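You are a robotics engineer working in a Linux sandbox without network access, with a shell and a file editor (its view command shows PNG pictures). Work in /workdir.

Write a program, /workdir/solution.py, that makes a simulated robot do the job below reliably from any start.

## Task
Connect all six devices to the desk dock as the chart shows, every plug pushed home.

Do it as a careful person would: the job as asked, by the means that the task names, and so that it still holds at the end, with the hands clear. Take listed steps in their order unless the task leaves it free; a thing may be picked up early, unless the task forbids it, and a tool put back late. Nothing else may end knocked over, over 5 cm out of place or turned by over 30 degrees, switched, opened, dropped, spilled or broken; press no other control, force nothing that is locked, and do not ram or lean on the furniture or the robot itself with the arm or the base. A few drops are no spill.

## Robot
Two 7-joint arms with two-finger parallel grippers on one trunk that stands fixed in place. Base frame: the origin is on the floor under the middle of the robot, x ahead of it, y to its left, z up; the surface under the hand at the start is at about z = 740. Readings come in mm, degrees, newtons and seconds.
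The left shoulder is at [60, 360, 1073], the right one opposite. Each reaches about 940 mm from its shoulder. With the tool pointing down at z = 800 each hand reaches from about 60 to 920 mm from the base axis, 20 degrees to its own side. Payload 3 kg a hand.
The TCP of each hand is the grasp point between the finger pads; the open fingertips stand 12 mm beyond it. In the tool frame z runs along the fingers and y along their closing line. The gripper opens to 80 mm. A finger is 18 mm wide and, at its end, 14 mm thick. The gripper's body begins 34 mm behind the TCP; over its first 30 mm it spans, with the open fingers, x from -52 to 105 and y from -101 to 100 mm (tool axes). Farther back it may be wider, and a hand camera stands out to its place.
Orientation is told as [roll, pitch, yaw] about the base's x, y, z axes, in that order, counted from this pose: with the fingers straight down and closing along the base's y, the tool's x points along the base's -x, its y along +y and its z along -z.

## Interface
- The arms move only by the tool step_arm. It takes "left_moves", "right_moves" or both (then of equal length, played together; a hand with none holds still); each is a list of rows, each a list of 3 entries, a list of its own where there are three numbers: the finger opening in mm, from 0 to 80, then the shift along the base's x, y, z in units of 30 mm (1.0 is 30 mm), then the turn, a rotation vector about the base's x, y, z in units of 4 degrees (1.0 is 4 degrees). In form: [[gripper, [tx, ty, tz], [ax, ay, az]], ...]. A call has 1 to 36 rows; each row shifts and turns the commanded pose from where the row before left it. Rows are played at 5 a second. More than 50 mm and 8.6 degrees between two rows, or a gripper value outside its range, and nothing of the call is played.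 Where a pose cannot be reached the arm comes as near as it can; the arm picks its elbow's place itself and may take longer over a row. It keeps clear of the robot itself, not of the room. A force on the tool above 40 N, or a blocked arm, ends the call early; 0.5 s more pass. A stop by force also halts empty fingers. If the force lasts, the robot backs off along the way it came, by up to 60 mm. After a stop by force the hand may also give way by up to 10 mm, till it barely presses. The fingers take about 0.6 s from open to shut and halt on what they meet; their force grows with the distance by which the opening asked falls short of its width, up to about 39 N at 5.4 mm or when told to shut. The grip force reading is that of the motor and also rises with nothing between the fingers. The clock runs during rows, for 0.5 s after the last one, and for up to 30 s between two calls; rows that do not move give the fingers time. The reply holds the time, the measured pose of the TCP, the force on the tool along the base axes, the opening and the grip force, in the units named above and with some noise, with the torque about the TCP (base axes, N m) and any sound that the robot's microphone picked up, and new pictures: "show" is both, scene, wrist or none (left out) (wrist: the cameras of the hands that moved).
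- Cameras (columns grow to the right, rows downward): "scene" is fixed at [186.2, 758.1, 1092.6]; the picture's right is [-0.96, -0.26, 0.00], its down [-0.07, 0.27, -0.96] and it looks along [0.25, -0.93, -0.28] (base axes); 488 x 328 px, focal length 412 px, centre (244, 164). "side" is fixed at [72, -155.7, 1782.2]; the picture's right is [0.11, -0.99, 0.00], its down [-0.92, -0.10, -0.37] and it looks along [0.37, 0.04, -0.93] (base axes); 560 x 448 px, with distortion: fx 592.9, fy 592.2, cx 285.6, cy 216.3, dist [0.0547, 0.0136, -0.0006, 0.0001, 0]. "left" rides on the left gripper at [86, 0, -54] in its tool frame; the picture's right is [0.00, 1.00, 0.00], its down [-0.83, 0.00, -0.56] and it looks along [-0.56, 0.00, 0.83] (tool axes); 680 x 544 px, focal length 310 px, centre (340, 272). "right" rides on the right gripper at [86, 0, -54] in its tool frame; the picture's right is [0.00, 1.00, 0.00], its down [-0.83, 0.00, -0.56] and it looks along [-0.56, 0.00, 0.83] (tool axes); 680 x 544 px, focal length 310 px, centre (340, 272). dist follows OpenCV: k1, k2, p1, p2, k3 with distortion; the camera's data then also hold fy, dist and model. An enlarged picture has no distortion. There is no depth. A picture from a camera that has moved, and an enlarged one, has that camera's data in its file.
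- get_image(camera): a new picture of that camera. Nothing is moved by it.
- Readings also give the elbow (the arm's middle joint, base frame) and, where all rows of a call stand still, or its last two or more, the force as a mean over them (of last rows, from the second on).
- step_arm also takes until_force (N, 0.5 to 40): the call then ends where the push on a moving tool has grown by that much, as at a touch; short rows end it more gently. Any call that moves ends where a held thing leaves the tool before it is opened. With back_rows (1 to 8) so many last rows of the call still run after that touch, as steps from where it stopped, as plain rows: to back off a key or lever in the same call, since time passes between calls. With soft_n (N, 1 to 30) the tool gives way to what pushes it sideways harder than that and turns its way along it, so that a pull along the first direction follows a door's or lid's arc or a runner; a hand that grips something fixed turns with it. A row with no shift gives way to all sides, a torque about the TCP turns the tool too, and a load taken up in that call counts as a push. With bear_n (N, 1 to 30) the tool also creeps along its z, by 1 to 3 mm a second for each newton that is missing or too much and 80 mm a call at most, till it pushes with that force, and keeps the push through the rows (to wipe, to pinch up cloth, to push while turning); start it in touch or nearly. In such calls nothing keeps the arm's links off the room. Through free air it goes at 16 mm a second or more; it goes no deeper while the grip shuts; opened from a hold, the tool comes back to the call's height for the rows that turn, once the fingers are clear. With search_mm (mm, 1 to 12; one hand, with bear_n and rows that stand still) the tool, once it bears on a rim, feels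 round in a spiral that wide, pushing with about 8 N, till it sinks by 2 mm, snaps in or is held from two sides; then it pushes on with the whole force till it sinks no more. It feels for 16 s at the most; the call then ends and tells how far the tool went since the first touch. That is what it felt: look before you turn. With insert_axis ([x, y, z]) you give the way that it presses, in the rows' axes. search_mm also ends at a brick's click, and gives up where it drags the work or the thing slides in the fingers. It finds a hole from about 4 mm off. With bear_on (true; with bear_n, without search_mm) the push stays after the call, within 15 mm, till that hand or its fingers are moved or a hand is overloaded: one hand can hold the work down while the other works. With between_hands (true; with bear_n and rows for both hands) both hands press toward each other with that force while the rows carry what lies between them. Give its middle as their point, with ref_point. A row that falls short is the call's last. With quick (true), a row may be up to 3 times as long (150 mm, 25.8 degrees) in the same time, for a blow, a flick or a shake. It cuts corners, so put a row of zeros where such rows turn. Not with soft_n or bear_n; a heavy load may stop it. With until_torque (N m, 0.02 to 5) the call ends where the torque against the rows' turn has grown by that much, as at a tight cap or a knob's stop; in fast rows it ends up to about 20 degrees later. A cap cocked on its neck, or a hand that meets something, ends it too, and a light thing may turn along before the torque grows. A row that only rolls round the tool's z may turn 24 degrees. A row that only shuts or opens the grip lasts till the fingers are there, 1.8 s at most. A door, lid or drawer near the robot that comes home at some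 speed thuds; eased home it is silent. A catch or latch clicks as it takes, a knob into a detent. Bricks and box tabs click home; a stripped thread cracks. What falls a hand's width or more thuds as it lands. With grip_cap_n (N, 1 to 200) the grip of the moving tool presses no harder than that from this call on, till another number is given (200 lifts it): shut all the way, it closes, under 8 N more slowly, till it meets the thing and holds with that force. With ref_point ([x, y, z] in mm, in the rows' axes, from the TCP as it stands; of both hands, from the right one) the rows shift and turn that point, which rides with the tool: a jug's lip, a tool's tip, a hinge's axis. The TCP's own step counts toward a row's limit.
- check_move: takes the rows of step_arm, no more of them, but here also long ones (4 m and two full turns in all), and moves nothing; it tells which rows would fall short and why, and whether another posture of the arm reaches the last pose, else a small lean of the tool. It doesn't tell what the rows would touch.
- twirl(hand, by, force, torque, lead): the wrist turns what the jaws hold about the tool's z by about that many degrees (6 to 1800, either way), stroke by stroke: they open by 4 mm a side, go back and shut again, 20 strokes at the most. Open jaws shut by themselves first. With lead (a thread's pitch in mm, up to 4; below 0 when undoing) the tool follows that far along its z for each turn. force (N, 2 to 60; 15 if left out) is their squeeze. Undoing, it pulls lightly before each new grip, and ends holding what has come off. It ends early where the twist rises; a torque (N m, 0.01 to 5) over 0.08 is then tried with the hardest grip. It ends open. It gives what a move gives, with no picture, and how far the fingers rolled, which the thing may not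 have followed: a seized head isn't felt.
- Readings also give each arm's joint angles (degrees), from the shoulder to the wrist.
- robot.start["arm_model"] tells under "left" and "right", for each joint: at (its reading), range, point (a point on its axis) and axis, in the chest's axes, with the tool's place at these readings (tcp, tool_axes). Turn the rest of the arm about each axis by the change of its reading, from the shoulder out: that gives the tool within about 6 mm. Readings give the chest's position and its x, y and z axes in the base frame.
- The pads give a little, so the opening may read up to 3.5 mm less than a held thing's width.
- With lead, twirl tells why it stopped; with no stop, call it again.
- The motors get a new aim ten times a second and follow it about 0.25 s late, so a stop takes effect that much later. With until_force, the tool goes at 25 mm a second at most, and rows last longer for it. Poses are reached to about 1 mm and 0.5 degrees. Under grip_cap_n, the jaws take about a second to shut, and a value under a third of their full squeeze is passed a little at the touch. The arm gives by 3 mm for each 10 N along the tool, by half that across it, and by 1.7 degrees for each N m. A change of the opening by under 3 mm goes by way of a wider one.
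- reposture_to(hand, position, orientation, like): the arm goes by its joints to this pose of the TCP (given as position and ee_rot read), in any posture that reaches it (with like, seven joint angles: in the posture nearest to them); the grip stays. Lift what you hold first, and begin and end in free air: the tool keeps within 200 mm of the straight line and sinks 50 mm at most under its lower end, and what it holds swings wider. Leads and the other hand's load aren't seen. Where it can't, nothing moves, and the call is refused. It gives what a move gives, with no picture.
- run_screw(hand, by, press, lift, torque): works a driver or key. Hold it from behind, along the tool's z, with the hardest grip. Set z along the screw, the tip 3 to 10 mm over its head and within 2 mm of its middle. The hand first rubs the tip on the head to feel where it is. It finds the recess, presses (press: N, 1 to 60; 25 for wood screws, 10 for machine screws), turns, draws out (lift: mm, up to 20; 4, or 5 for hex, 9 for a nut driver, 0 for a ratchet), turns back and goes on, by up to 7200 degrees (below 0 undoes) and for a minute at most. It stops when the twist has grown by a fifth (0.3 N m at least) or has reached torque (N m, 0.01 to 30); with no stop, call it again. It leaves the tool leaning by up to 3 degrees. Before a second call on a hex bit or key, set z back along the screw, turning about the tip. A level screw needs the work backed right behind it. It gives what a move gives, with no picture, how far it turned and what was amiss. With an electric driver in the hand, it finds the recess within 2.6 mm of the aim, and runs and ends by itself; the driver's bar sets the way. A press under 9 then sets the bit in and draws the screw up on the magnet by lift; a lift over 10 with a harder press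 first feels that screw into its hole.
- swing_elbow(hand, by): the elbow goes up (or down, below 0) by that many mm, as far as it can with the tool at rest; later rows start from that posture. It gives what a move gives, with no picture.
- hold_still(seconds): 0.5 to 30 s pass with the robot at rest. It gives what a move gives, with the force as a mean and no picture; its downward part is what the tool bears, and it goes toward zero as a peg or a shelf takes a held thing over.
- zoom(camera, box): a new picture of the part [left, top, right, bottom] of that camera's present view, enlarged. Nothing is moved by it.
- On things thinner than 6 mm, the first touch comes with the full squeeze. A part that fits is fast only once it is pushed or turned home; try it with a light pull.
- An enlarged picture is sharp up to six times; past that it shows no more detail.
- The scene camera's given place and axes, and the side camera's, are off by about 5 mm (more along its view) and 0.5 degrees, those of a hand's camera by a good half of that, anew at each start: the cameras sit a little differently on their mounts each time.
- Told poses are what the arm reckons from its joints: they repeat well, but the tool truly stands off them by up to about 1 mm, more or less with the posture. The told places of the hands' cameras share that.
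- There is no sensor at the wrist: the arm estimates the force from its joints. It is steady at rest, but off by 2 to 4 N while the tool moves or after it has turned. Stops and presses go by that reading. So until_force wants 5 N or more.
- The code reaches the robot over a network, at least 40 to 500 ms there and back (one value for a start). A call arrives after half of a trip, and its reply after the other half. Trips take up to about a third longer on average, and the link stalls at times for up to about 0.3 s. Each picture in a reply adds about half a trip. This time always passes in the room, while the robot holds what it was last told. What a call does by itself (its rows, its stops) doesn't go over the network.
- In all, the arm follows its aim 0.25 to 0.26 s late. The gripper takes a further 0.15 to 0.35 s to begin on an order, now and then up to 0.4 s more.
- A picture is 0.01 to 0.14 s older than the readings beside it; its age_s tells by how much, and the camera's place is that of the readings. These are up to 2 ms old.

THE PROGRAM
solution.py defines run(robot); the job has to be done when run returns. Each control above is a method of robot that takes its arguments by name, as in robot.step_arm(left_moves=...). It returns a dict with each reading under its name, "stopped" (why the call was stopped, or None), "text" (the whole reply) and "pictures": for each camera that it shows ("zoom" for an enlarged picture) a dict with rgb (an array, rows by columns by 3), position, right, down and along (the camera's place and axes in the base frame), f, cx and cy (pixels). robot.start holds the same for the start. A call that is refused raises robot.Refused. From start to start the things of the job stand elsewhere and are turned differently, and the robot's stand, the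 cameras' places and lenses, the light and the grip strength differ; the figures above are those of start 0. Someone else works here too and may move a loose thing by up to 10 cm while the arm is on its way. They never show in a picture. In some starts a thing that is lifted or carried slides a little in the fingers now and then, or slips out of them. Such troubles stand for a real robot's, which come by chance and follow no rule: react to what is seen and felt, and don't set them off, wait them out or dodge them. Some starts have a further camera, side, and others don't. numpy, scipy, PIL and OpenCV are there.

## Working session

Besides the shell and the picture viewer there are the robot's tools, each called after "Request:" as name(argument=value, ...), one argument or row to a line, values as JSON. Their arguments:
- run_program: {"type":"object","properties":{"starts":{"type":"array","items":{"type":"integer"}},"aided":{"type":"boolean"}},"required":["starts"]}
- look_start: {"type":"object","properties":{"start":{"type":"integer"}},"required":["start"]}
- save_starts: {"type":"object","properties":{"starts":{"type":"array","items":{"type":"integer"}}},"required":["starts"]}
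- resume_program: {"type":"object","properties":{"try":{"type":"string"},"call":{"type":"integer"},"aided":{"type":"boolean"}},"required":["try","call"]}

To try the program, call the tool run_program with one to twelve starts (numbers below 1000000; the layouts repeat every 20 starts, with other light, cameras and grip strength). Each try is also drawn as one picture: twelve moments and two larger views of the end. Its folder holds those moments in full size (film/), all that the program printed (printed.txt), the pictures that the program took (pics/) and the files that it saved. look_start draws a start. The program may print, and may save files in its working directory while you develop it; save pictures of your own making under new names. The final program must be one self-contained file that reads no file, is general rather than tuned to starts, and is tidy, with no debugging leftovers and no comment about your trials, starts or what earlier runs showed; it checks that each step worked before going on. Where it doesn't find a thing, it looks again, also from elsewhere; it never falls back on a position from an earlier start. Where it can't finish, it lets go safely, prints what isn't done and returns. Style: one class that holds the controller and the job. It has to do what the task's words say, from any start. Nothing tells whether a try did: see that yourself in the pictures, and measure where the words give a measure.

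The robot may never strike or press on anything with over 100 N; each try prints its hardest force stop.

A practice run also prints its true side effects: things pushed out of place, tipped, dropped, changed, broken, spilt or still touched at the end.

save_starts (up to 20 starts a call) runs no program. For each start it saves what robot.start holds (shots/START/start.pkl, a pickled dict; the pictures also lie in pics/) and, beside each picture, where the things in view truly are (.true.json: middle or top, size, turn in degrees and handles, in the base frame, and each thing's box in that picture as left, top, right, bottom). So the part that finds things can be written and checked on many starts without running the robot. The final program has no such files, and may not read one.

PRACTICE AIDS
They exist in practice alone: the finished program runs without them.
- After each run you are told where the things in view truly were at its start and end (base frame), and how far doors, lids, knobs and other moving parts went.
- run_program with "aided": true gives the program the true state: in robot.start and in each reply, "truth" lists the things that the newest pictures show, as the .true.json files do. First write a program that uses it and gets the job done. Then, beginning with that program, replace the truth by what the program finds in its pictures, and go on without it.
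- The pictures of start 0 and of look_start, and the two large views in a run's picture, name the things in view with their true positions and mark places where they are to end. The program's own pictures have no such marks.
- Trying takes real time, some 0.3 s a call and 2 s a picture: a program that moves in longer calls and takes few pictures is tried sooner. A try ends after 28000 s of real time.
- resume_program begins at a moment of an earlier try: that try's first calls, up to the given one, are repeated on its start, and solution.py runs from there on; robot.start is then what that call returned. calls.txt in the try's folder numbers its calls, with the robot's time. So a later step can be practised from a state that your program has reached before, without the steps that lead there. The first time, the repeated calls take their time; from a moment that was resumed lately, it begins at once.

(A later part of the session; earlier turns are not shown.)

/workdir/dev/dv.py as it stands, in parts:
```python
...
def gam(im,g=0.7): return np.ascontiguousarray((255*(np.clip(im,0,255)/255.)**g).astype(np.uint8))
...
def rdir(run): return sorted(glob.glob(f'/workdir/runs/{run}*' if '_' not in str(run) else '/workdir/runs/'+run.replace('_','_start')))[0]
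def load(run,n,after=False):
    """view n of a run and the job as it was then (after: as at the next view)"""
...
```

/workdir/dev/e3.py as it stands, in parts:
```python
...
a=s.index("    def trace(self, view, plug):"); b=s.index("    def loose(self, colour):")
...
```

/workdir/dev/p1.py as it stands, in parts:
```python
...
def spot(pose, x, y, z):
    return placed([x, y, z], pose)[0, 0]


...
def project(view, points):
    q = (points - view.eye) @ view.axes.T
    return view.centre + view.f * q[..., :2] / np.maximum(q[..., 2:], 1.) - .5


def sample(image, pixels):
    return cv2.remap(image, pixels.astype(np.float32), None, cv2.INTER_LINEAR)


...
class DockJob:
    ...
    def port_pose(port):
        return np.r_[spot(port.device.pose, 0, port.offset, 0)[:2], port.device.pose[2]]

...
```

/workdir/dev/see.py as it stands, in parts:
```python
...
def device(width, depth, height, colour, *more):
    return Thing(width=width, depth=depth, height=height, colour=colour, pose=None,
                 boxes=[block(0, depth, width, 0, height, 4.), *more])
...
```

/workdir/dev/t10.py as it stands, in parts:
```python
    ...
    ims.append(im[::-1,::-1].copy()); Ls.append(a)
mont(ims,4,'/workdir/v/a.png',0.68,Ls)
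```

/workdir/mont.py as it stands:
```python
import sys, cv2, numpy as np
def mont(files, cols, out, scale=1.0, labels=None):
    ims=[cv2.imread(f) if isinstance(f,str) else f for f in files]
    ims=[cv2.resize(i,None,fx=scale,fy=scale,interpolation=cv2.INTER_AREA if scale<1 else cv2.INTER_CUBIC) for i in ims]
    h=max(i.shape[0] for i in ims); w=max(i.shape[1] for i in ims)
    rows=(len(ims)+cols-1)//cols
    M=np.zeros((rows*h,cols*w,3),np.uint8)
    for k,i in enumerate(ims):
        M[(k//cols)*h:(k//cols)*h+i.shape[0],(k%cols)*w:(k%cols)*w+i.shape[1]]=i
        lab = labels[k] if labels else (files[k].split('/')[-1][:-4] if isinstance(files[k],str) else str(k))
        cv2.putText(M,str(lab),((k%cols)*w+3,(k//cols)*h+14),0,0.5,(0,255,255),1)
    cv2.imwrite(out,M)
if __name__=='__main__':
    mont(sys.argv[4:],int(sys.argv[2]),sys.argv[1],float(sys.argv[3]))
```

```bash
cd /workdir/dev; bash lg.sh 029_start131; grep -n "yellow" ../runs/029_start131/log.txt | grep -v cand | cut -c1-220; grep -n "pop" ../runs/029_start131/log.txt | cut -c1-220
```

```text
== 029_start131 t 658.9 views 67 calls 338
  [STOP#15] [STOP#71] gre/doc gre/spe bla/doc blu/doc blu/dri yel/doc yel/rou red/doc WAY(whi 11) LAY dr33 red/mic whi/doc 
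  !! t535 #268 v48 the fingers did not close on the white plug alone
 whi/doc whi/pro
27:plugs black[444.  43. -11.]0.67 blue[489. 228.   1.]0.85 blue[491.  -4.  -2.]0.65 yellow[485. 335.  -2.]0.74 yellow[491. -36.  -1.]0.59 white[ 458. -486.   -8.]0.67 white[ 508. -115.   -8.]0.61 red[ 425. -100.   14.]0
322:NEXT yellow dock yel0 yel140 whi165 whi305 red25 red165
329:sighted yellow [492.9 -33.7   5. ] -> [492.5 -35.7  -2.5] 0.75
330:pick yellow namespace(lean=14, ahead=-20, above=np.float64(8.420845775708967), width=16, opening=30)
344:port yellow dock -0.4 1.2 1.0
349:INSERT yellow dock snap True short [-0.7 -0.3  0.1] [-11.2, 0.1, 1.3] False snap
352:NEXT yellow router yel0 whi165 whi305 red25 red165
357:sighted yellow [485.4 337.4   4.5] -> [484.9 336.1  -0.5] 0.78
358:pick yellow namespace(lean=36, ahead=-24, above=np.float64(9.598271203131628), width=16, opening=30)
371:port yellow router -0.4 0.8 1.0
374:INSERT yellow router snap True short [ 0.4 -0.1 -0.4] [-17.8, -2.4, 0.9] False snap
602:inspect yellow dock False True -2.5 1.4 0 0.6
618:inspect yellow router False True 0.0 0.3 0 0.69
```

```bash
cd /workdir/dev; grep -n "^inspect\|^INSERT\|^port\|confirm dock\|pushed dock" ../runs/029_start131/log.txt | cut -c1-200; sed -n 338,352p ../runs/029_start131/log.txt | cut -c1-200;  sed -n 596,603p ../runs/029_start131/log.txt | cut -c1-200; echo; grep -h "^inspect yellow dock" ../runs/02[4-9]_start*/log.txt | awk '{print $(NF-3)}' | sort -n | tr '\n' ' '
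```

```text
33:confirm dock [549.8 -66.4  -2.5] -> [550.8 -66.4  -1.7] 0.66
40:pushed dock short 0.2 [-3.3, -0.8, 0.8] True
45:confirm dock [557.6 -66.4   0. ] -> [559.2 -69.    0.3] 0.66
177:port green dock -1.2 -0.3 1.0
180:INSERT green dock snap True short [ 1.3 -0.4  0.5] [-21.3, -0.8, 0.7] False snap
205:port green speaker -0.8 0.4 1.0
208:INSERT green speaker snap True short [ 0.3 -0.5 -0.2] [-15.1, 3.0, -1.7] False snap
239:port black dock 1.4 0.8 1.0
242:INSERT black dock snap True short [-0.7 -0.4  0. ] [-13.1, 3.2, 0.2] False snap
286:port blue dock 0.2 0.8 1.0
290:INSERT blue dock snap True short [-0.2  0.4 -0.3] [-15.9, 0.8, 2.7] False snap
315:port blue drive -0.2 1.3 1.0
319:INSERT blue drive snap True short [-0.5  0.8 -0.4] [-17.1, -0.4, 0.8] False snap
344:port yellow dock -0.4 1.2 1.0
349:INSERT yellow dock snap True short [-0.7 -0.3  0.1] [-11.2, 0.1, 1.3] False snap
371:port yellow router -0.4 0.8 1.0
374:INSERT yellow router snap True short [ 0.4 -0.1 -0.4] [-17.8, -2.4, 0.9] False snap
449:port red dock -1.0 -0.2 1.0
452:INSERT red dock snap True short [ 2.9 -0.5 -0.1] [-2.3, -0.2, 0.1] True snap
474:port red microphone 0.8 0.1 1.0
479:INSERT red microphone snap True short [0.5 0.2 0.2] [-15.8, 0.8, 0.7] False snap
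537:port white dock -0.2 -0.0 1.0
540:INSERT white dock snap True short [ 2.2 -0.4  0.1] [-21.6, -1.3, 2.6] False snap
565:port white projector -0.8 -0.0 1.0
568:INSERT white projector snap True short [-0.4  0.1  0.1] [-14.8, 3.0, 2.2] False snap
574:inspect white projector False True -0.9 0.6 0 0.56
578:inspect red microphone False True -0.7 1.7 0 0.41
582:inspect green speaker False True -0.7 0.4 -1 0.75
586:inspect green dock False True -1.4 -0.8 -4 0.49
590:inspect red dock False True -1.9 -0.8 -3 0.43
594:inspect white dock False True -1.4 0.6 0 0.62
602:inspect yellow dock False True -2.5 1.4 0 0.6
606:inspect blue dock False True -0.7 1.3 0 0.66
610:inspect black dock False True 0.5 0.9 -2 0.46
614:inspect blue drive False True 1.4 -1.6 -1 0.68
618:inspect yellow router False True 0.0 0.3 0 0.69
    #175 t358.6 l n5 p[471.9, -34.8, 794.6] r[-0.1, -14.3, -2.7] F[0.7, -1.2, -0.4] w15.1 el[39, 66, 1213] q[-72, -56, 122, 122, 72, 33, 0]  
VIEW 35 #176 cpu 43
travel left [[495.0, -50.0, 796.0]] lean 14 lack -7.0 ends [20.2 19. ]
    #177 t360.9 l n3 p[495.6, -49.8, 796.0] r[0.0, -13.7, 0.1] F[-1.5, 0.5, -1.8] w15.1 el[54, 59, 1198] q[-75, -59, 122, 117, 69, 37, 6]  
    #178 t362.2 l n2 p[494.7, -50.5, 771.8] r[0.1, -14.1, 0.0] F[-1.6, 0.8, -1.4] w15.1 el[58, 53, 1184] q[-77, -61, 124, 115, 71, 35, 5]  
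VIEW 36 #179 cpu 43
port yellow dock -0.4 1.2 1.0
    #180 t365.0 l n6 p[520.0, -49.3, 778.3] r[-0.3, -14.2, 0.1] F[-1.4, 1.5, -0.8] w15.1 el[75, 52, 1181] q[-80, -62, 124, 112, 70, 36, 4]  
    #181 t366.3 l n2 p[521.0, -50.3, 778.2] r[0.0, -13.8, -0.3] F[-1.3, 0.9, -0.8] w15.1 el[77, 52, 1180] q[-80, -62, 124, 112, 70, 37, 4]  
    #182 t367.7 l n2 p[519.8, -50.7, 778.4] r[0.0, -13.8, 0.2] F[-2.2, -0.2, 0.3] w15.1 el[75, 52, 1180] q[-80, -62, 124, 112, 70, 37, 4]  
    #183 t370.8 l n11 p[538.8, -49.8, 778.3] r[0.2, -13.9, 0.1] F[-11.2, 0.1, 1.3] w15.1 el[89, 50, 1173] q[-83, -64, 124, 109, 69, 38, 4]  ['heard: snap']
INSERT yellow dock snap True short [-0.7 -0.3  0.1] [-11.2, 0.1, 1.3] False snap
    #184 t373.4 l n2 p[538.8, -49.7, 778.3] r[0.2, -13.9, 0.1] F[0.5, -1.5, -0.7] w20.9 el[89, 51, 1173] q[-83, -64, 124, 109, 69, 38, 4]  
    #185 t375.1 l n4 p[534.2, -49.0, 812.1] r[0.2, -13.8, 0.1] F[0.0, 1.0, -1.3] w20.9 el[77, 57, 1193] q[-80, -60, 120, 112, 67, 40, 5]  
NEXT yellow router yel0 whi165 whi305 red25 red165
    #324 t633.4 r n5 p[479.5, -89.2, 999.6] r[0.1, -0.1, 0.1] F[-0.1, 0.5, 0.3] w44.1 el[19, -147, 1317] q[-57, -41, 83, 130, 46, 65, 0]  
    #325 t637.0 r n0 p[380.1, -409.6, 1149.7] r[-0.1, 0.1, 0.0] F[2.1, 0.3, 0.2] w44.1 el[-98, -360, 1359] q[-2, -43, -5, 146, -4, 78, -5]  
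    #326 t639.9 l n0 p[430.5, 259.8, 1019.5] r[0.1, 0.0, 0.1] F[1.3, -1.2, 5.0] w21.2 el[-29, 169, 1323] q[-46, -46, 58, 150, 42, 67, -18]  
travel left [[530.0, -51.0, 843.0]] lean 14 lack -18.0 ends [30. 30.]
    #327 t642.9 l n10 p[529.7, -51.6, 843.7] r[0.1, -13.9, -0.3] F[1.2, -1.1, 1.8] w44.1 el[69, 65, 1214] q[-77, -57, 117, 114, 63, 41, 7]  
VIEW 62 #328 cpu 69
inspect yellow dock False True -2.5 1.4 0 0.6
travel left [[530.0, -13.0, 843.0]] lean 14 lack -18.0 ends [30. 30.]

-5.3 -4.0 -2.5 -1.2 -1.1 -0.9 -0.7 -0.7 -0.5 -0.4 -0.4 -0.4 -0.4 0.0 0.0 0.0 0.0 0.0 0.0 0.0 0.0 0.0 0.2 0.4 0.4 0.5 0.5 0.5 0.5 0.5 0.7 0.9 0.9 0.9 0.9 0.9 1.2 1.2 1.2 1.2 1.2 1.4 1.4 1.6 1.6 1.6 1.6 1.8 1.9 2.5 2.9 3.2 3.2 
```

```bash
cd /workdir/dev; cat dv.py | head -40; ls ../runs/029_start131/film; python - <<'E'
import pickle, cv2, numpy as np, re
def crop(run,n):
    v=pickle.load(open(f'/workdir/runs/{run}/v{n:03d}.pkl','rb'))
    return v
v=crop('029_start131',62)
print(type(v), v.keys() if hasattr(v,'keys') else vars(v).keys())
E
```

```text
import pickle,sys,time,functools,os,glob
sys.path.insert(0,'/workdir')
from mont import mont
exec(open('/workdir/dev/p1.py').read()+open('/workdir/dev/p2.py').read())
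np.set_printoptions(suppress=True,precision=2,linewidth=200)
DockJob.note=lambda s,*a: print(*a) if getattr(s,'loud',0) else None
def raw(run,n):
    d=pickle.load(open(f'/workdir/runs/{run}/x_{n}.pkl','rb'))
    u,_,vt=np.linalg.svd(np.array([d['right'],d['down'],d['along']],float))
    return Thing(rgb=d['rgb'],eye=np.array(d['position'],float),axes=u@vt,f=d['f'],centre=np.array([d['cx'],d['cy']]),pose=(d['tcp'],d['R']),opening=d['w'],truth=d['truth'],hand=d['cam'],load=None)
def gam(im,g=0.7): return np.ascontiguousarray((255*(np.clip(im,0,255)/255.)**g).astype(np.uint8))
def newjob(): return DockJob(Thing(start={}))
def rdir(run): return sorted(glob.glob(f'/workdir/runs/{run}*' if '_' not in str(run) else '/workdir/runs/'+run.replace('_','_start')))[0]
def load(run,n,after=False):
    """view n of a run and the job as it was then (after: as at the next view)"""
    R=rdir(run); d=pickle.load(open(f'{R}/v{n:03d}.pkl','rb')); J=newjob(); s=d['job']
    if after and os.path.exists(f'{R}/v{n+1:03d}.pkl'): s=pickle.load(open(f'{R}/v{n+1:03d}.pkl','rb'))['job']
    for k,(p,se) in s['dev'].items(): J.devices[k].pose,J.devices[k].seated=p,se
    for c,p,q in s['plugs']: J.plugs.append(J.new_plug(c,p)); J.plugs[-1].quality=q
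    for p,f in zip(J.ports,s['filled']): p.filled=f
    J.rail,J.middle,J.mount,J.grey,J.cables=s['rail'],s['middle'],s['mount'],s['grey'],s['cables']
    v=Thing(**d['view']); v.rgb=cv2.imdecode(v.rgb,1)[:,:,::-1].copy(); v.truth=d['truth']
    return J,J.develop(v)
def draw(v,things,im=None,sc=1):
    if im is None: im=cv2.resize(gam(v.rgb[:,:,::-1]),None,fx=sc,fy=sc,interpolation=cv2.INTER_CUBIC)
    for t in things:
        if t.pose is None: continue
        for b in (t.boxes if hasattr(t,'name') else t.boxes[:2]):
            p,n=outline(b,local(v.eye,t.pose),2)
            for e in p.reshape(-1,2,3):
                if ((placed(e,t.pose)[0]-v.eye)@v.axes[2]).min()<10: continue
                u=(project(v,placed(e,t.pose))[0]+.5)*sc-.5
                if np.abs(u).max()<3000: cv2.line(im,tuple((u[0]*16).astype(int)),tuple((u[1]*16).astype(int)),(255,0,255),1,cv2.LINE_AA,4)
    return im
00_0s.png
01_43s.png
02_68s.png
03_101s.png
04_129s.png
05_165s.png
06_209s.png
07_262s.png
08_326s.png
09_429s.png
10_530s.png
11_659s.png
<class 'dict'> dict_keys(['view', 'job', 'truth'])
```

```bash
cd /workdir/dev; cat > t20.py <<'E'
from dv import *
import re
ims=[]
for run in sys.argv[2:]:
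    L=open(rdir(run)+'/log.txt').read().split('\n'); n=None; got=None
    for l in L:
        if l.startswith('VIEW'): n=int(l.split()[1])
        if l.startswith('inspect '+sys.argv[1].replace('_',' ')): got=(n,l)
    if not got: continue
    J,v=load(run,got[0])
    c,d=sys.argv[1].split('_',1)
    port=next(p for p in J.ports if p.colour==c and p.device.name==d)
    u=project(v,spot(J.port_pose(port),-10,0,28)[None])[0].astype(int)
    im=gam(v.rgb[u[1]-35:u[1]+35,u[0]-40:u[0]+40,::-1],.6)
    im=cv2.resize(im,None,fx=4.5,fy=4.5,interpolation=cv2.INTER_CUBIC)
    cv2.putText(im,run+' '+' '.join(got[1].split()[-4:]),(2,14),0,.5,(0,255,255),1)
    ims.append(im)
while len(ims)%4: ims.append(ims[0]*0)
cv2.imwrite('/workdir/v/a.png',np.vstack([np.hstack(ims[i:i+4]) for i in range(0,len(ims),4)]))
E
python t20.py yellow_dock 029_131 029_125 029_124 029_123 029_122 029_120 029_119 029_118; grep "^inspect yellow dock" ../runs/02[4-9]_start*/log.txt | awk '$(NF-3)<-2'
```

```text
../runs/027_start109/log.txt:inspect yellow dock -5.3 4.2 6 0.01
../runs/027_start109/log.txt:inspect yellow dock -4.0 7.7 -2 0.01
../runs/029_start131/log.txt:inspect yellow dock False True -2.5 1.4 0 0.6
```

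View /workdir/v/a.png

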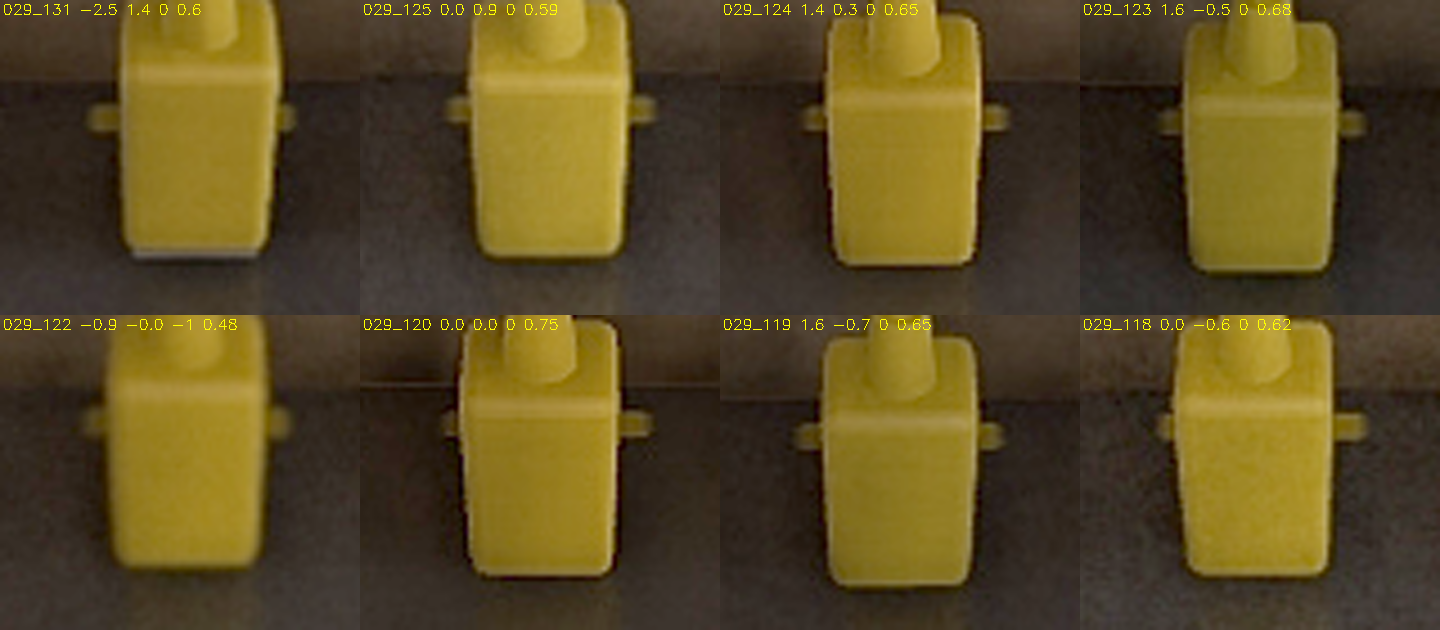

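```bash
cd /workdir/runs; python - <<'E'
import glob,re,collections, numpy as np
rows=[]
for f in sorted(glob.glob('02[2-9]_start*/log.txt')):
    L=open(f).read().split('\n'); ins={}
    for l in L:
        m=re.match(r'INSERT (\w+) (\w+) snap (\w+) short \[ *(\S+) .*?\] \[(\S+),.*?\] (\w+)',l)
        if m: ins[m[1],m[2]]=(m[3],float(m[4]),float(m[5]),m[6])
        if l.startswith('inspect'):
            w=l.split(); k=(w[1],w[2])
            if k in ins and float(w[-1])>.33: rows.append((f[:-8],*k,*ins.pop(k),float(w[-4])))
print(len(rows))
F=np.array([r[5] for r in rows]); A=np.array([r[-1] for r in rows]); S=np.array([r[6]=='True' for r in rows])
for lo,hi in ((-30,-20),(-20,-17),(-17,-14),(-14,-12),(-12,-10),(-10,-6),(-6,5)):
    m=(F>lo)&(F<=hi); print(lo,hi,m.sum(),S[m].sum(),A[m].mean().round(2) if m.any() else '',A[m].std().round(2) if m.any() else '')
for r in rows:
    if r[-1]<-1.8 or (r[5]>-11.6 and r[6]=='False'): print(*r)
E
```

```text
658
-30 -20 33 0 -0.57 0.97
-20 -17 148 0 -0.26 0.98
-17 -14 211 0 -0.01 0.84
-14 -12 133 0 0.23 0.88
-12 -10 66 0 0.81 1.32
-10 -6 47 0 0.66 1.18
-6 5 18 17 -1.27 1.97
022_start72 red microphone True -1.4 -9.2 False -1.6
022_start72 white dock True -1.9 -11.2 False -0.5
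022_start81 black dock False -8.8 -33.7 False -4.7
022_start85 red microphone True -4.4 -11.3 False 2.3
022_start88 black dock True -1.3 -8.3 False -0.5
022_start88 white dock True -0.5 -11.3 False 0.0
022_start88 red dock True -1.2 -8.3 False -1.1
022_start89 red dock True -0.9 -11.5 False -1.1
022_start91 blue dock True -0.5 -17.4 False -3.2
022_start93 white dock True -2.1 -10.5 False -0.2
022_start96 green speaker True -1.5 -10.4 False 0.5
024_start61 blue drive True -2.2 -9.3 False 1.0
024_start61 black dock True -1.2 -11.0 False 0.7
024_start71 red microphone True 0.3 -17.0 False -2.3
024_start72 blue drive True -1.3 -10.3 False 0.9
024_start72 red dock True -2.1 -10.7 False 0.9
024_start72 green speaker True -1.4 -11.0 False 0.2
024_start72 red microphone True -1.3 -9.3 False 0.2
024_start75 blue drive True -2.0 -9.4 False 0.3
024_start75 blue dock True -1.1 -10.8 False 1.4
024_start75 green dock True -2.0 -10.9 False 1.9
024_start78 white projector True -1.5 -8.7 False 0.9
024_start78 red microphone True -1.6 -10.7 False 0.0
024_start78 green dock True -2.6 -7.8 False 0.9
024_start78 red dock True -2.2 -8.0 False 2.6
024_start78 white dock True -2.3 -8.9 False 2.3
024_start78 blue drive True -2.3 -9.0 False 1.8
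024_start78 yellow router True -4.4 -10.0 False 2.5
024_start79 blue drive True -1.1 -11.4 False -0.4
024_start79 blue dock True -1.5 -7.8 False 0.7
024_start81 white dock True -0.8 -11.4 False 1.1
024_start82 blue drive True -1.2 -11.2 False 0.9
024_start82 black dock True -2.2 -8.2 False 1.0
024_start82 yellow dock True -0.7 -11.2 False 1.2
024_start82 red microphone True -1.7 -9.6 False 0.2
024_start84 white dock True -1.6 -9.5 False 0.5
024_start84 red dock True -2.1 -10.9 False 1.6
024_start90 white projector True -0.0 -11.2 False -1.1
024_start90 red microphone True -0.3 -10.9 False -2.1
024_start91 white projector True -4.0 -9.4 False -1.2
024_start91 black dock True -2.0 -10.1 False 0.2
026_start100 blue drive True -1.9 -9.3 False 0.9
026_start103 white projector True -1.2 -8.0 False 0.5
026_start105 red microphone True -4.0 -11.1 False 4.4
026_start105 black dock True -1.8 -11.2 False 2.1
026_start105 blue drive True -2.2 -11.0 False 1.4
026_start105 yellow router True -4.2 -9.2 False 0.0
026_start109 white projector True -0.1 -19.7 False -2.8
026_start111 red microphone True -0.4 -14.9 False -2.1
026_start111 yellow dock True -1.7 -9.0 False 0.5
026_start111 black dock True -1.4 -11.2 False 1.0
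026_start111 blue drive True -2.3 -7.6 False 1.8
026_start111 yellow router True -1.3 -9.8 False 0.9
026_start114 red dock True -0.9 -11.3 False -0.7
026_start116 black dock True -2.0 -8.3 False 0.2
026_start116 blue dock True -1.9 -9.2 False 0.2
026_start116 red dock True 0.9 -19.9 False -2.3
026_start116 red microphone True 0.3 -14.5 False -2.6
026_start116 red microphone False 2.1 -31.5 False -2.3
026_start116 red dock False 2.6 -27.4 False -2.5
026_start121 black dock True -1.0 -11.0 False 0.9
026_start121 blue dock True -1.1 -9.8 False 0.2
026_start121 red dock True -2.4 -10.6 False 0.9
026_start81 blue drive True -1.5 -10.8 False 0.9
026_start81 red dock True -1.6 -9.8 False 0.2
027_start102 red dock True -1.9 -9.6 False -2.5
027_start102 red microphone True -0.2 -14.5 False -2.5
027_start104 red dock True 0.3 -19.2 False -2.3
027_start105 red microphone True -4.5 -9.3 False 4.2
027_start105 green speaker True -1.6 -8.7 False 0.0
027_start105 white dock True -3.3 -18.0 False -2.6
027_start105 blue dock True -1.1 -9.5 False 1.6
027_start105 black dock True -1.5 -8.7 False 3.9
027_start105 blue drive True -1.8 -9.6 False 0.9
027_start105 yellow router True -2.1 -8.4 False 1.4
027_start106 red dock True -0.5 -15.7 False -2.3
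027_start106 white dock True -0.2 -10.4 False -0.2
027_start107 red dock True 0.3 -14.2 False -2.8
027_start107 red dock False 1.1 -27.5 False -2.1
027_start108 red dock True -1.1 -12.3 False -3.2
027_start108 red microphone True -1.0 -13.1 False -2.1
027_start108 white projector True -2.4 -10.6 False -0.7
027_start109 white dock True 3.9 -0.5 True -5.4
027_start109 red dock True 5.5 -1.5 True -6.5
027_start109 green speaker True 2.2 -1.6 True -2.8
027_start109 red microphone True 4.3 -3.7 True -2.3
027_start109 white projector True 2.0 -18.4 False -3.0
027_start110 red dock True -1.3 -10.7 False -0.4
027_start111 yellow dock True -1.4 -10.5 False 1.4
027_start111 blue drive True -1.9 -9.5 False 1.6
027_start112 red dock True -0.5 -11.4 False -0.9
027_start115 blue drive True -1.4 -9.7 False 0.9
027_start115 red microphone True -0.9 -10.7 False 1.6
027_start117 white dock True -2.0 -10.8 False 0.7
029_start105 red microphone True -3.7 -10.5 False 1.4
029_start105 blue dock True -1.2 -9.5 False 0.5
029_start105 black dock True -2.0 -10.0 False 1.8
029_start105 blue drive True -2.2 -10.1 False 1.8
029_start109 green speaker True -1.8 -9.1 False -0.4
029_start109 red dock True 0.8 -18.6 False -3.1
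029_start118 yellow router True -2.2 -10.7 False 1.9
029_start119 yellow router True -2.2 -9.0 False 0.2
029_start119 blue drive True -2.7 -9.8 False 0.9
029_start119 blue dock True -2.0 -10.9 False 1.6
029_start119 yellow dock True -1.7 -11.1 False 1.6
029_start119 white dock True -2.3 -9.8 False -0.4
029_start120 green speaker True -1.8 -9.7 False 0.2
029_start122 yellow router True 0.2 -18.7 False -1.9
029_start123 yellow router True -1.3 -11.5 False 1.8
029_start123 blue drive True -2.2 -10.0 False 1.0
029_start123 black dock True -1.3 -11.5 False 1.4
029_start123 blue dock True -1.5 -10.5 False 1.6
029_start123 yellow dock True -1.5 -8.1 False 1.6
029_start124 black dock True -1.6 -10.8 False 1.2
029_start124 blue dock True -1.8 -9.7 False 1.0
029_start124 yellow dock True -1.0 -10.8 False 1.4
029_start124 red dock True -1.0 -11.9 False -2.8
029_start124 red microphone True -1.3 -10.4 False -0.7
029_start125 blue dock True -1.0 -9.9 False -0.2
029_start129 blue drive True -1.7 -10.4 False 1.8
029_start129 red dock True 1.1 -19.7 False -2.5
029_start129 white projector True -1.8 -8.7 False 0.7
029_start131 red dock True 2.9 -2.3 True -1.9
029_start131 yellow dock True -0.7 -11.2 False -2.5
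029_start132 white projector True -4.1 -10.2 False 3.0
029_start132 red microphone True -2.2 -8.2 False 1.0
029_start132 green dock True -2.3 -4.5 False 2.1
029_start132 white dock True -2.3 -7.9 False 0.7
```

```bash
cd /workdir/dev; cat > t21.py <<'E'
from dv import *
run,c,d=sys.argv[1:4]; ims=[]
for n in range(int(sys.argv[4]),int(sys.argv[5])):
    J,v=load(run,n)
    port=next(p for p in J.ports if p.colour==c and p.device.name==d)
    P=spot(J.port_pose(port),-10,0,28)
    if (P-v.eye)@v.axes[2]<20: continue
    u=project(v,P[None])[0].astype(int); r=int(24*v.f/np.linalg.norm(P-v.eye))
    H,W=v.rgb.shape[:2]
    if not (r<u[0]<W-r and r<u[1]<H-r) or sample(v.clear,u[None,None].astype(float))[0,0]<.5: continue
    im=cv2.resize(gam(v.rgb[u[1]-r:u[1]+r,u[0]-r:u[0]+r,::-1],.6),(280,280),interpolation=cv2.INTER_CUBIC)[::-1,::-1].copy()
    cv2.putText(im,str(n),(2,14),0,.5,(0,255,255),1); ims.append(im)
while len(ims)%5: ims.append(ims[0]*0)
cv2.imwrite('/workdir/v/a.png',np.vstack([np.hstack(ims[i:i+5]) for i in range(0,len(ims),5)]))
E
python t21.py 029_131 yellow dock 37 66
```

```text
(no output)
```

View /workdir/v/a.png

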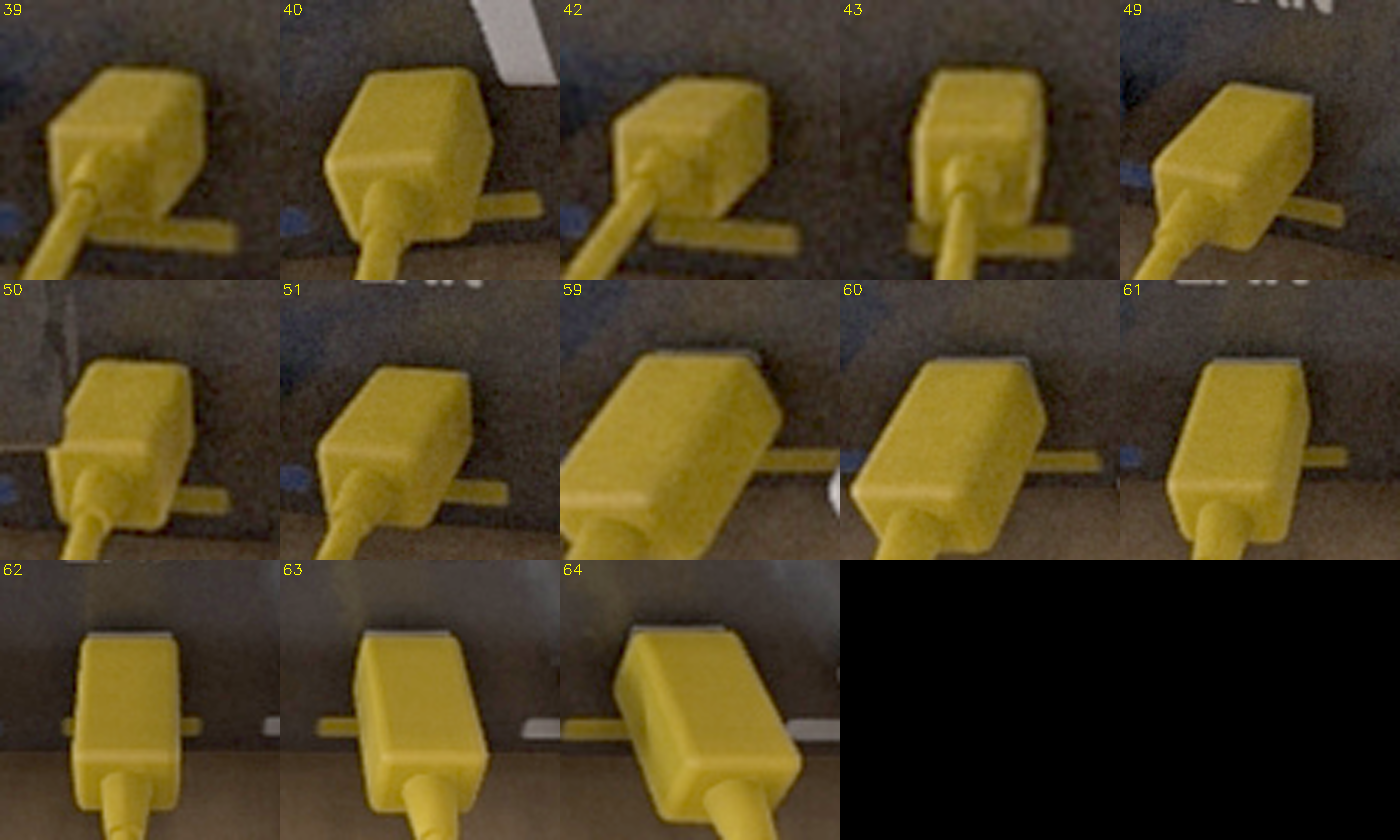

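```bash
cd /workdir/dev; cat res.py; cat build.py; sed -n 180,187p ../runs/029_start131/calls.txt; grep -n "#227\|#228\|#229\|#230\|#231\|#232\|#233" ../runs/029_start131/log.txt | cut -c1-250; sed -n 449,454p ../runs/029_start131/log.txt | cut -c1-330
```

```text
# res.py run view 'python to run with job restored'
import sys,pickle,base64,glob
R=sorted(glob.glob('/workdir/runs/'+sys.argv[1].replace('_','_start')))[0]
s=pickle.load(open(f'{R}/v{int(sys.argv[2]):03d}.pkl','rb'))['job']; s['cables']=s['cables'][:0]
src=''.join(open(f'/workdir/dev/{f}.py').read() for f in ('p1','p2','dbg'))
src+=f'''
import base64
def run(robot):
    J=job=Dev(robot); s=pickle.loads(base64.b64decode({base64.b64encode(pickle.dumps(s))!r}))
    for k,(p,se) in s['dev'].items(): J.devices[k].pose,J.devices[k].seated=p,se
    for c,p,q in s['plugs']: J.plugs.append(J.new_plug(c,p)); J.plugs[-1].quality=q
    for p,f in zip(J.ports,s['filled']): p.filled=f
    J.rail,J.middle,J.mount,J.grey=s['rail'],s['middle'],s['mount'],s['grey']; J.stops=[J.rail]
    J.opening={{h:round(min(80.,J.width(h)),1) for h in HANDS}}
    P={{(p.colour,p.device.name):p for p in J.ports}}
    try: exec({sys.argv[3]!r},globals(),locals())
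    except Exception: print(traceback.format_exc()[-1200:])
    print('t', job.state['time'], 'views', job.nv, 'calls', job.robot.n)
'''
open('/workdir/solution.py','w').write(src)
import sys
src=open('/workdir/dev/p1.py').read()+open('/workdir/dev/p2.py').read()
if sys.argv[1:]==['final']:
    src=''.join(l for l in src.splitlines(True) if not l.rstrip().endswith('#D'))
else:
    src+=open('/workdir/dev/dbg.py').read()
compile(src,'solution.py','exec')
open('/workdir/solution.py','w').write(src); print(len(src.splitlines()),'lines')
180 365.0 s step_arm
181 366.3 s step_arm
182 367.7 s step_arm
183 370.8 s step_arm
184 373.4 s step_arm
185 375.1 s step_arm
186 379.5 s step_arm
187 379.9 s get_image
427:    #227 t458.6 r n3 p[333.1, -78.9, 783.6] r[0.0, -0.2, 0.0] F[-1.6, 0.4, -0.8] w15.7 el[21, -135, 1307] q[-62, -35, 122, 149, 72, 31, -4]  
429:    #228 t460.7 r n4 p[389.5, -70.2, 813.2] r[-0.4, -13.8, 3.6] F[-2.8, -1.5, -0.5] w43.5 el[19, -129, 1300] q[-62, -37, 121, 147, 74, 19, -10]  
430:VIEW 43 #229 cpu 51
436:    #230 t465.0 r n3 p[385.3, -83.0, 777.8] r[0.4, -22.2, -4.3] F[-1.8, 0.8, -0.5] w20.6 el[14, -97, 1261] q[-67, -44, 132, 144, 97, 10, -17]  
437:    #231 t466.3 r n2 p[385.3, -82.7, 769.6] r[-0.3, -21.8, -4.0] F[-1.2, 1.9, -0.1] w20.6 el[15, -92, 1254] q[-68, -46, 133, 143, 97, 10, -16]  
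438:    #232 t468.5 r n6 p[385.5, -82.6, 756.2] r[0.4, -22.1, -4.3] F[-1.4, -2.5, -1.0] w20.6 el[13, -83, 1239] q[-68, -49, 134, 141, 104, 11, -21]  
439:    #233 t470.2 r n2 p[385.5, -82.7, 756.2] r[0.4, -22.1, -4.3] F[-1.4, -2.4, -1.3] w11.6 el[13, -83, 1239] q[-68, -49, 134, 141, 104, 11, -21]  
port red dock -1.0 -0.2 1.0
    #240 t481.8 r n6 p[525.6, -127.3, 778.9] r[-0.1, -22.4, 0.1] F[0.5, 1.5, 1.6] w11.6 el[114, -80, 1232] q[-88, -51, 130, 130, 96, 18, -36]  
    #241 t484.5 r n8 p[534.8, -126.7, 778.8] r[0.0, -21.3, 0.3] F[-2.3, -0.2, 0.1] w11.6 el[119, -79, 1229] q[-89, -52, 129, 129, 93, 20, -34] stopped in row 8 (right hand): the force on the tool changed by as much as was asked; the commanded pose now lies on the row's line, as far along as the tool got ['heard: snap', "stopped 
INSERT red dock snap True short [ 2.9 -0.5 -0.1] [-2.3, -0.2, 0.1] True snap
    #242 t486.2 r n2 p[534.8, -126.8, 778.8] r[-0.1, -21.3, 0.3] F[-1.0, -0.5, 0.3] w16.5 el[119, -79, 1229] q[-89, -52, 129, 129, 93, 20, -34]  
    #243 t487.9 r n4 p[522.6, -126.7, 811.1] r[0.0, -21.3, 0.3] F[1.1, -1.1, -0.9] w16.5 el[99, -92, 1255] q[-84, -47, 124, 134, 87, 20, -29]  
```

```bash
cd /workdir; cat > solution.py <<'E'
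import numpy as np
def run(robot):
    def tr(tag, r=None):
        g=robot.get_image(camera='left')
        t=[x for x in g.get('truth',[]) if 'yellow' in str(x).lower() or 'dock' in str(x).lower() or 'LAN' in str(x)]
        if tag=='first': print(g.get('truth'))
        print(tag, r and r['left_position'], r and r['left_wrist_force'], r and r.get('heard'), [(x.get('name'),x.get('middle',x.get('top'))) for x in t])
    tr('first')
    z=[0,0,0]
    for k in range(4):
        r=robot.step_arm(left_moves=[[0,[1/30,0,0],z],[0,z,z],[0,z,z]]); tr('in',r)
    for k in range(16):
        r=robot.step_arm(left_moves=[[0,[-1/30,0,0],z],[0,z,z],[0,z,z]]); tr('out',r)
    for k in range(16):
        r=robot.step_arm(left_moves=[[0,[1/30,0,0],z],[0,z,z],[0,z,z]]); tr('in',r)
E
```

```text
(no output)
```

Request:
resume_program(
  try="029_start131",
  call=183,
  aided=true,
)

```text
start 131: the program ran to its end; ended at 452 s after 73 calls; force stops 2, the hardest at 40 N; side effects: dk router lead a is still touched; picture: runs/030_start131/film.png
truly, at the start (base frame, mm): yellow lead middle [351.0, 149.0, 742.0]; yellow plug middle [480.0, -35.0, 747.0], turned -89.0 degrees; yellow plug middle [474.0, 336.0, 747.0], turned -89.0 degrees; blue lead middle [380.0, 112.0, 742.0]; blue plug middle [476.0, -3.0, 745.0], turned -91.0 degrees; blue plug middle [475.0, 228.0, 745.0], turned -89.0 degrees; black lead middle [405.0, 113.0, 744.0]; black plug middle [431.0, 46.0, 745.0], turned -99.0 degrees; green lead middle [421.0, -199.0, 743.0]; green plug middle [490.0, -157.0, 745.0], turned -94.0 degrees; green plug middle [484.0, -249.0, 745.0], turned -94.0 degrees; red lead middle [350.0, -237.0, 742.0]; red plug middle [413.0, -103.0, 745.0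], turned -76.0 degrees; red plug middle [467.0, -328.0, 745.0], turned -76.0 degrees; white lead middle [339.0, -292.0, 743.0]; white plug middle [496.0, -115.0, 745.0], turned -98.0 degrees
truly, at the end (base frame, mm): yellow lead middle [388.0, 139.0, 745.0]; yellow plug middle [545.0, -50.0, 768.0], turned -90.0 degrees; yellow plug middle [474.0, 336.0, 747.0], turned -89.0 degrees; blue lead middle [440.0, 96.0, 752.0]; blue plug middle [543.0, -12.0, 767.0], turned -90.0 degrees; blue plug middle [528.0, 208.0, 768.0], turned -90.0 degrees; black lead middle [466.0, 73.0, 752.0]; black plug middle [543.0, 26.0, 768.0], turned -90.0 degrees; green lead middle [483.0, -214.0, 763.0]; green plug middle [546.0, -164.0, 768.0], turned -90.0 degrees; green plug middle [551.0, -262.0, 768.0], turned -90.0 degrees; red lead middle [350.0, -237.0, 742.0]; red plug middle [413.0, -103.0, 745.0], turned -76.0 degrees; red plug middle [467.0, -328.0, 745.0], turned -76.0 degrees; white lead middle [339.0, -292.0, 743.0]; white plug middle [496.0, -115.0, 745.0], turned -98.0 degrees
'yellow plug', None)]
out [536.9, -49.3, 778.3] [8.7, -2.0, -1.6] None [('yellow lead', None), ('yellow plug', None), ('yellow plug', None)]
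out [536.2, -49.5, 778.4] [9.1, -1.5, -3.0] None [('yellow lead', None), ('yellow plug', None), ('yellow plug', None)]
out [535.4, -49.3, 778.3] [9.7, -1.5, -2.3] None [('yellow lead', None), ('yellow plug', None), ('yellow plug', None)]
out [534.6, -49.0, 778.2] [9.0, -0.4, -2.6] None [('yellow lead', None), ('yellow plug', None), ('yellow plug', None)]
out [533.8, -48.8, 778.3] [8.6, -0.9, -3.7] None [('yellow lead', None), ('yellow plug', None), ('yellow plug', None)]
in [533.8, -48.8, 778.3] [8.7, -0.7, -3.6] None [('yellow lead', None), ('yellow plug', None), ('yellow plug', None)]
in [533.8, -48.9, 778.3] [4.3, 1.2, -2.6] None [('yellow lead', None), ('yellow plug', None), ('yellow plug', None)]
in [533.8, -48.9, 778.3] [1.6, 1.2, -2.1] None [('yellow lead', None), ('yellow plug', None), ('yellow plug', None)]
in [533.9, -48.8, 778.4] [-3.8, 3.8, -1.1] None [('yellow lead', None), ('yellow plug', None), ('yellow plug', None)]
in [533.9, -48.8, 778.4] [-6.1, 3.4, -0.6] None [('yellow lead', None), ('yellow plug', None), ('yellow plug', None)]
in [534.1, -48.8, 778.5] [-8.4, 3.2, -0.1] None [('yellow lead', None), ('yellow plug', None), ('yellow plug', None)]
in [534.3, -48.9, 778.5] [-8.6, 3.4, 0.0] None [('yellow lead', None), ('yellow plug', None), ('yellow plug', None)]
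in [535.4, -49.3, 778.4] [-9.8, 2.8, 1.1] None [('yellow lead', None), ('yellow plug', None), ('yellow plug', None)]
in [536.3, -49.3, 778.5] [-10.2, 2.8, 1.4] None [('yellow lead', None), ('yellow plug', None), ('yellow plug', None)]
in [537.9, -49.3, 778.4] [-9.8, 2.5, 0.8] None [('yellow lead', None), ('yellow plug', None), ('yellow plug', None)]
in [538.5, -49.2, 778.4] [-10.7, 2.7, 0.7] None [('yellow lead', None), ('yellow plug', None), ('yellow plug', None)]
in [538.7, -49.2, 778.4] [-11.7, 3.0, 0.6] None [('yellow lead', None), ('yellow plug', None), ('yellow plug', None)]
in [538.8, -49.2, 778.4] [-15.1, 3.0, 1.2] None [('yellow lead', None), ('yellow plug', None), ('yellow plug', None)]
in [538.9, -49.4, 778.5] [-18.5, 5.3, 2.6] None [('yellow lead', None), ('yellow plug', None), ('yellow plug', None)]
in [539.0, -49.4, 778.5] [-21.3, 5.9, 2.8] None [('yellow lead', None), ('yellow plug', None), ('yellow plug', None)]
in [539.0, -49.4, 778.5] [-23.9, 6.1, 3.3] None [('yellow lead', None), ('yellow plug', None), ('yellow plug', None)]
```

```bash
cd /workdir; head -c 1500 runs/030_start131/printed.txt; echo; tail -n +2 runs/030_start131/printed.txt | cut -c1-70 | head -24
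```

```text
[{'name': 'yellow lead', 'centre': [388.0, 139.0, 745.0], 'corners': [[343.0, 303.0, 742.0], [430.0, -34.0, 750.0], [522.0, -50.0, 768.0], [451.0, 336.0, 747.0]], 'top_z': 768.0}, {'name': 'yellow plug', 'centre': [545.0, -50.0, 768.0], 'size': [16.0, 14.0, 50.0], 'yaw': -90.0, 'tilt': 90, 'foot_top_z': [761.0, 775.0]}, {'name': 'yellow plug', 'centre': [474.0, 336.0, 747.0], 'size': [16.0, 14.0, 50.0], 'yaw': -89.0, 'tilt': 90, 'foot_top_z': [740.0, 754.0]}, {'name': 'blue lead', 'centre': [441.0, 95.0, 751.0], 'corners': [[424.0, 196.0, 752.0], [438.0, -5.0, 748.0], [522.0, -12.0, 766.0], [507.0, 208.0, 768.0]], 'top_z': 768.0}, {'name': 'blue plug', 'centre': [543.0, -12.0, 767.0], 'size': [16.0, 11.0, 46.0], 'yaw': -90.0, 'tilt': 94, 'foot_top_z': [760.0, 774.0]}, {'name': 'blue plug', 'centre': [528.0, 208.0, 768.0], 'size': [16.0, 11.0, 46.0], 'yaw': -90.0, 'tilt': 90, 'foot_top_z': [762.0, 774.0]}, {'name': 'black lead', 'centre': [466.0, 73.0, 752.0], 'corners': [[413.0, 87.0, 745.0], [438.0, 35.0, 756.0], [522.0, 26.0, 768.0], [543.0, 122.0, 756.0]], 'top_z': 768.0}, {'name': 'black plug', 'centre': [543.0, 26.0, 768.0], 'size': [12.0, 11.0, 46.0], 'yaw': -90.0, 'tilt': 90, 'foot_top_z': [762.0, 774.0]}, {'name': 'green lead', 'centre': [483.0, -214.0, 764.0], 'corners': [[467.0, -174.0, 762.0], [472.0, -254.0, 763.0], [527.0, -262.0, 768.0], [522.0, -164.0, 768.0]], 'top_z': 768.0}, {'name': 'green plug', 'centre': [546.0, -164.0, 768.0], 'size': [12.0, 11.0, 51.0],
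first None None None [('yellow lead', None), ('yellow plug', None), ('
in [538.9, -50.1, 778.4] [-14.0, 1.4, 2.1] None [('yellow lead', None)
in [538.9, -50.1, 778.4] [-16.9, 1.7, 2.7] None [('yellow lead', None)
in [538.9, -50.1, 778.5] [-19.5, 2.2, 3.1] None [('yellow lead', None)
in [539.0, -50.2, 778.5] [-23.7, 4.4, 4.0] None [('yellow lead', None)
out [539.0, -50.1, 778.5] [-19.2, 1.6, 2.8] None [('yellow lead', None
out [539.0, -50.1, 778.5] [-16.9, 1.7, 2.6] None [('yellow lead', None
out [539.0, -50.1, 778.4] [-14.4, 1.3, 1.6] None [('yellow lead', None
out [538.9, -50.2, 778.4] [-11.1, 1.2, 1.2] None [('yellow lead', None
out [538.9, -50.1, 778.3] [-7.3, -1.1, 0.5] None [('yellow lead', None
out [538.9, -50.1, 778.3] [-4.8, -1.0, 0.1] None [('yellow lead', None
out [538.9, -50.1, 778.3] [-2.3, -1.7, -0.5] None [('yellow lead', Non
out [538.8, -50.1, 778.3] [0.3, -2.2, -1.1] None [('yellow lead', None
out [538.7, -50.0, 778.2] [4.4, -4.1, -2.1] None [('yellow lead', None
out [538.7, -50.0, 778.2] [4.3, -3.5, -2.0] None [('yellow lead', None
out [538.7, -50.0, 778.2] [7.4, -4.1, -2.3] None [('yellow lead', None
out [536.9, -49.3, 778.3] [8.7, -2.0, -1.6] None [('yellow lead', None
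out [536.2, -49.5, 778.4] [9.1, -1.5, -3.0] None [('yellow lead', None
out [535.4, -49.3, 778.3] [9.7, -1.5, -2.3] None [('yellow lead', None
out [534.6, -49.0, 778.2] [9.0, -0.4, -2.6] None [('yellow lead', None
out [533.8, -48.8, 778.3] [8.6, -0.9, -3.7] None [('yellow lead', None
in [533.8, -48.8, 778.3] [8.7, -0.7, -3.6] None [('yellow lead', None)
in [533.8, -48.9, 778.3] [4.3, 1.2, -2.6] None [('yellow lead', None),
in [533.8, -48.9, 778.3] [1.6, 1.2, -2.1] None [('yellow lead', None),
```

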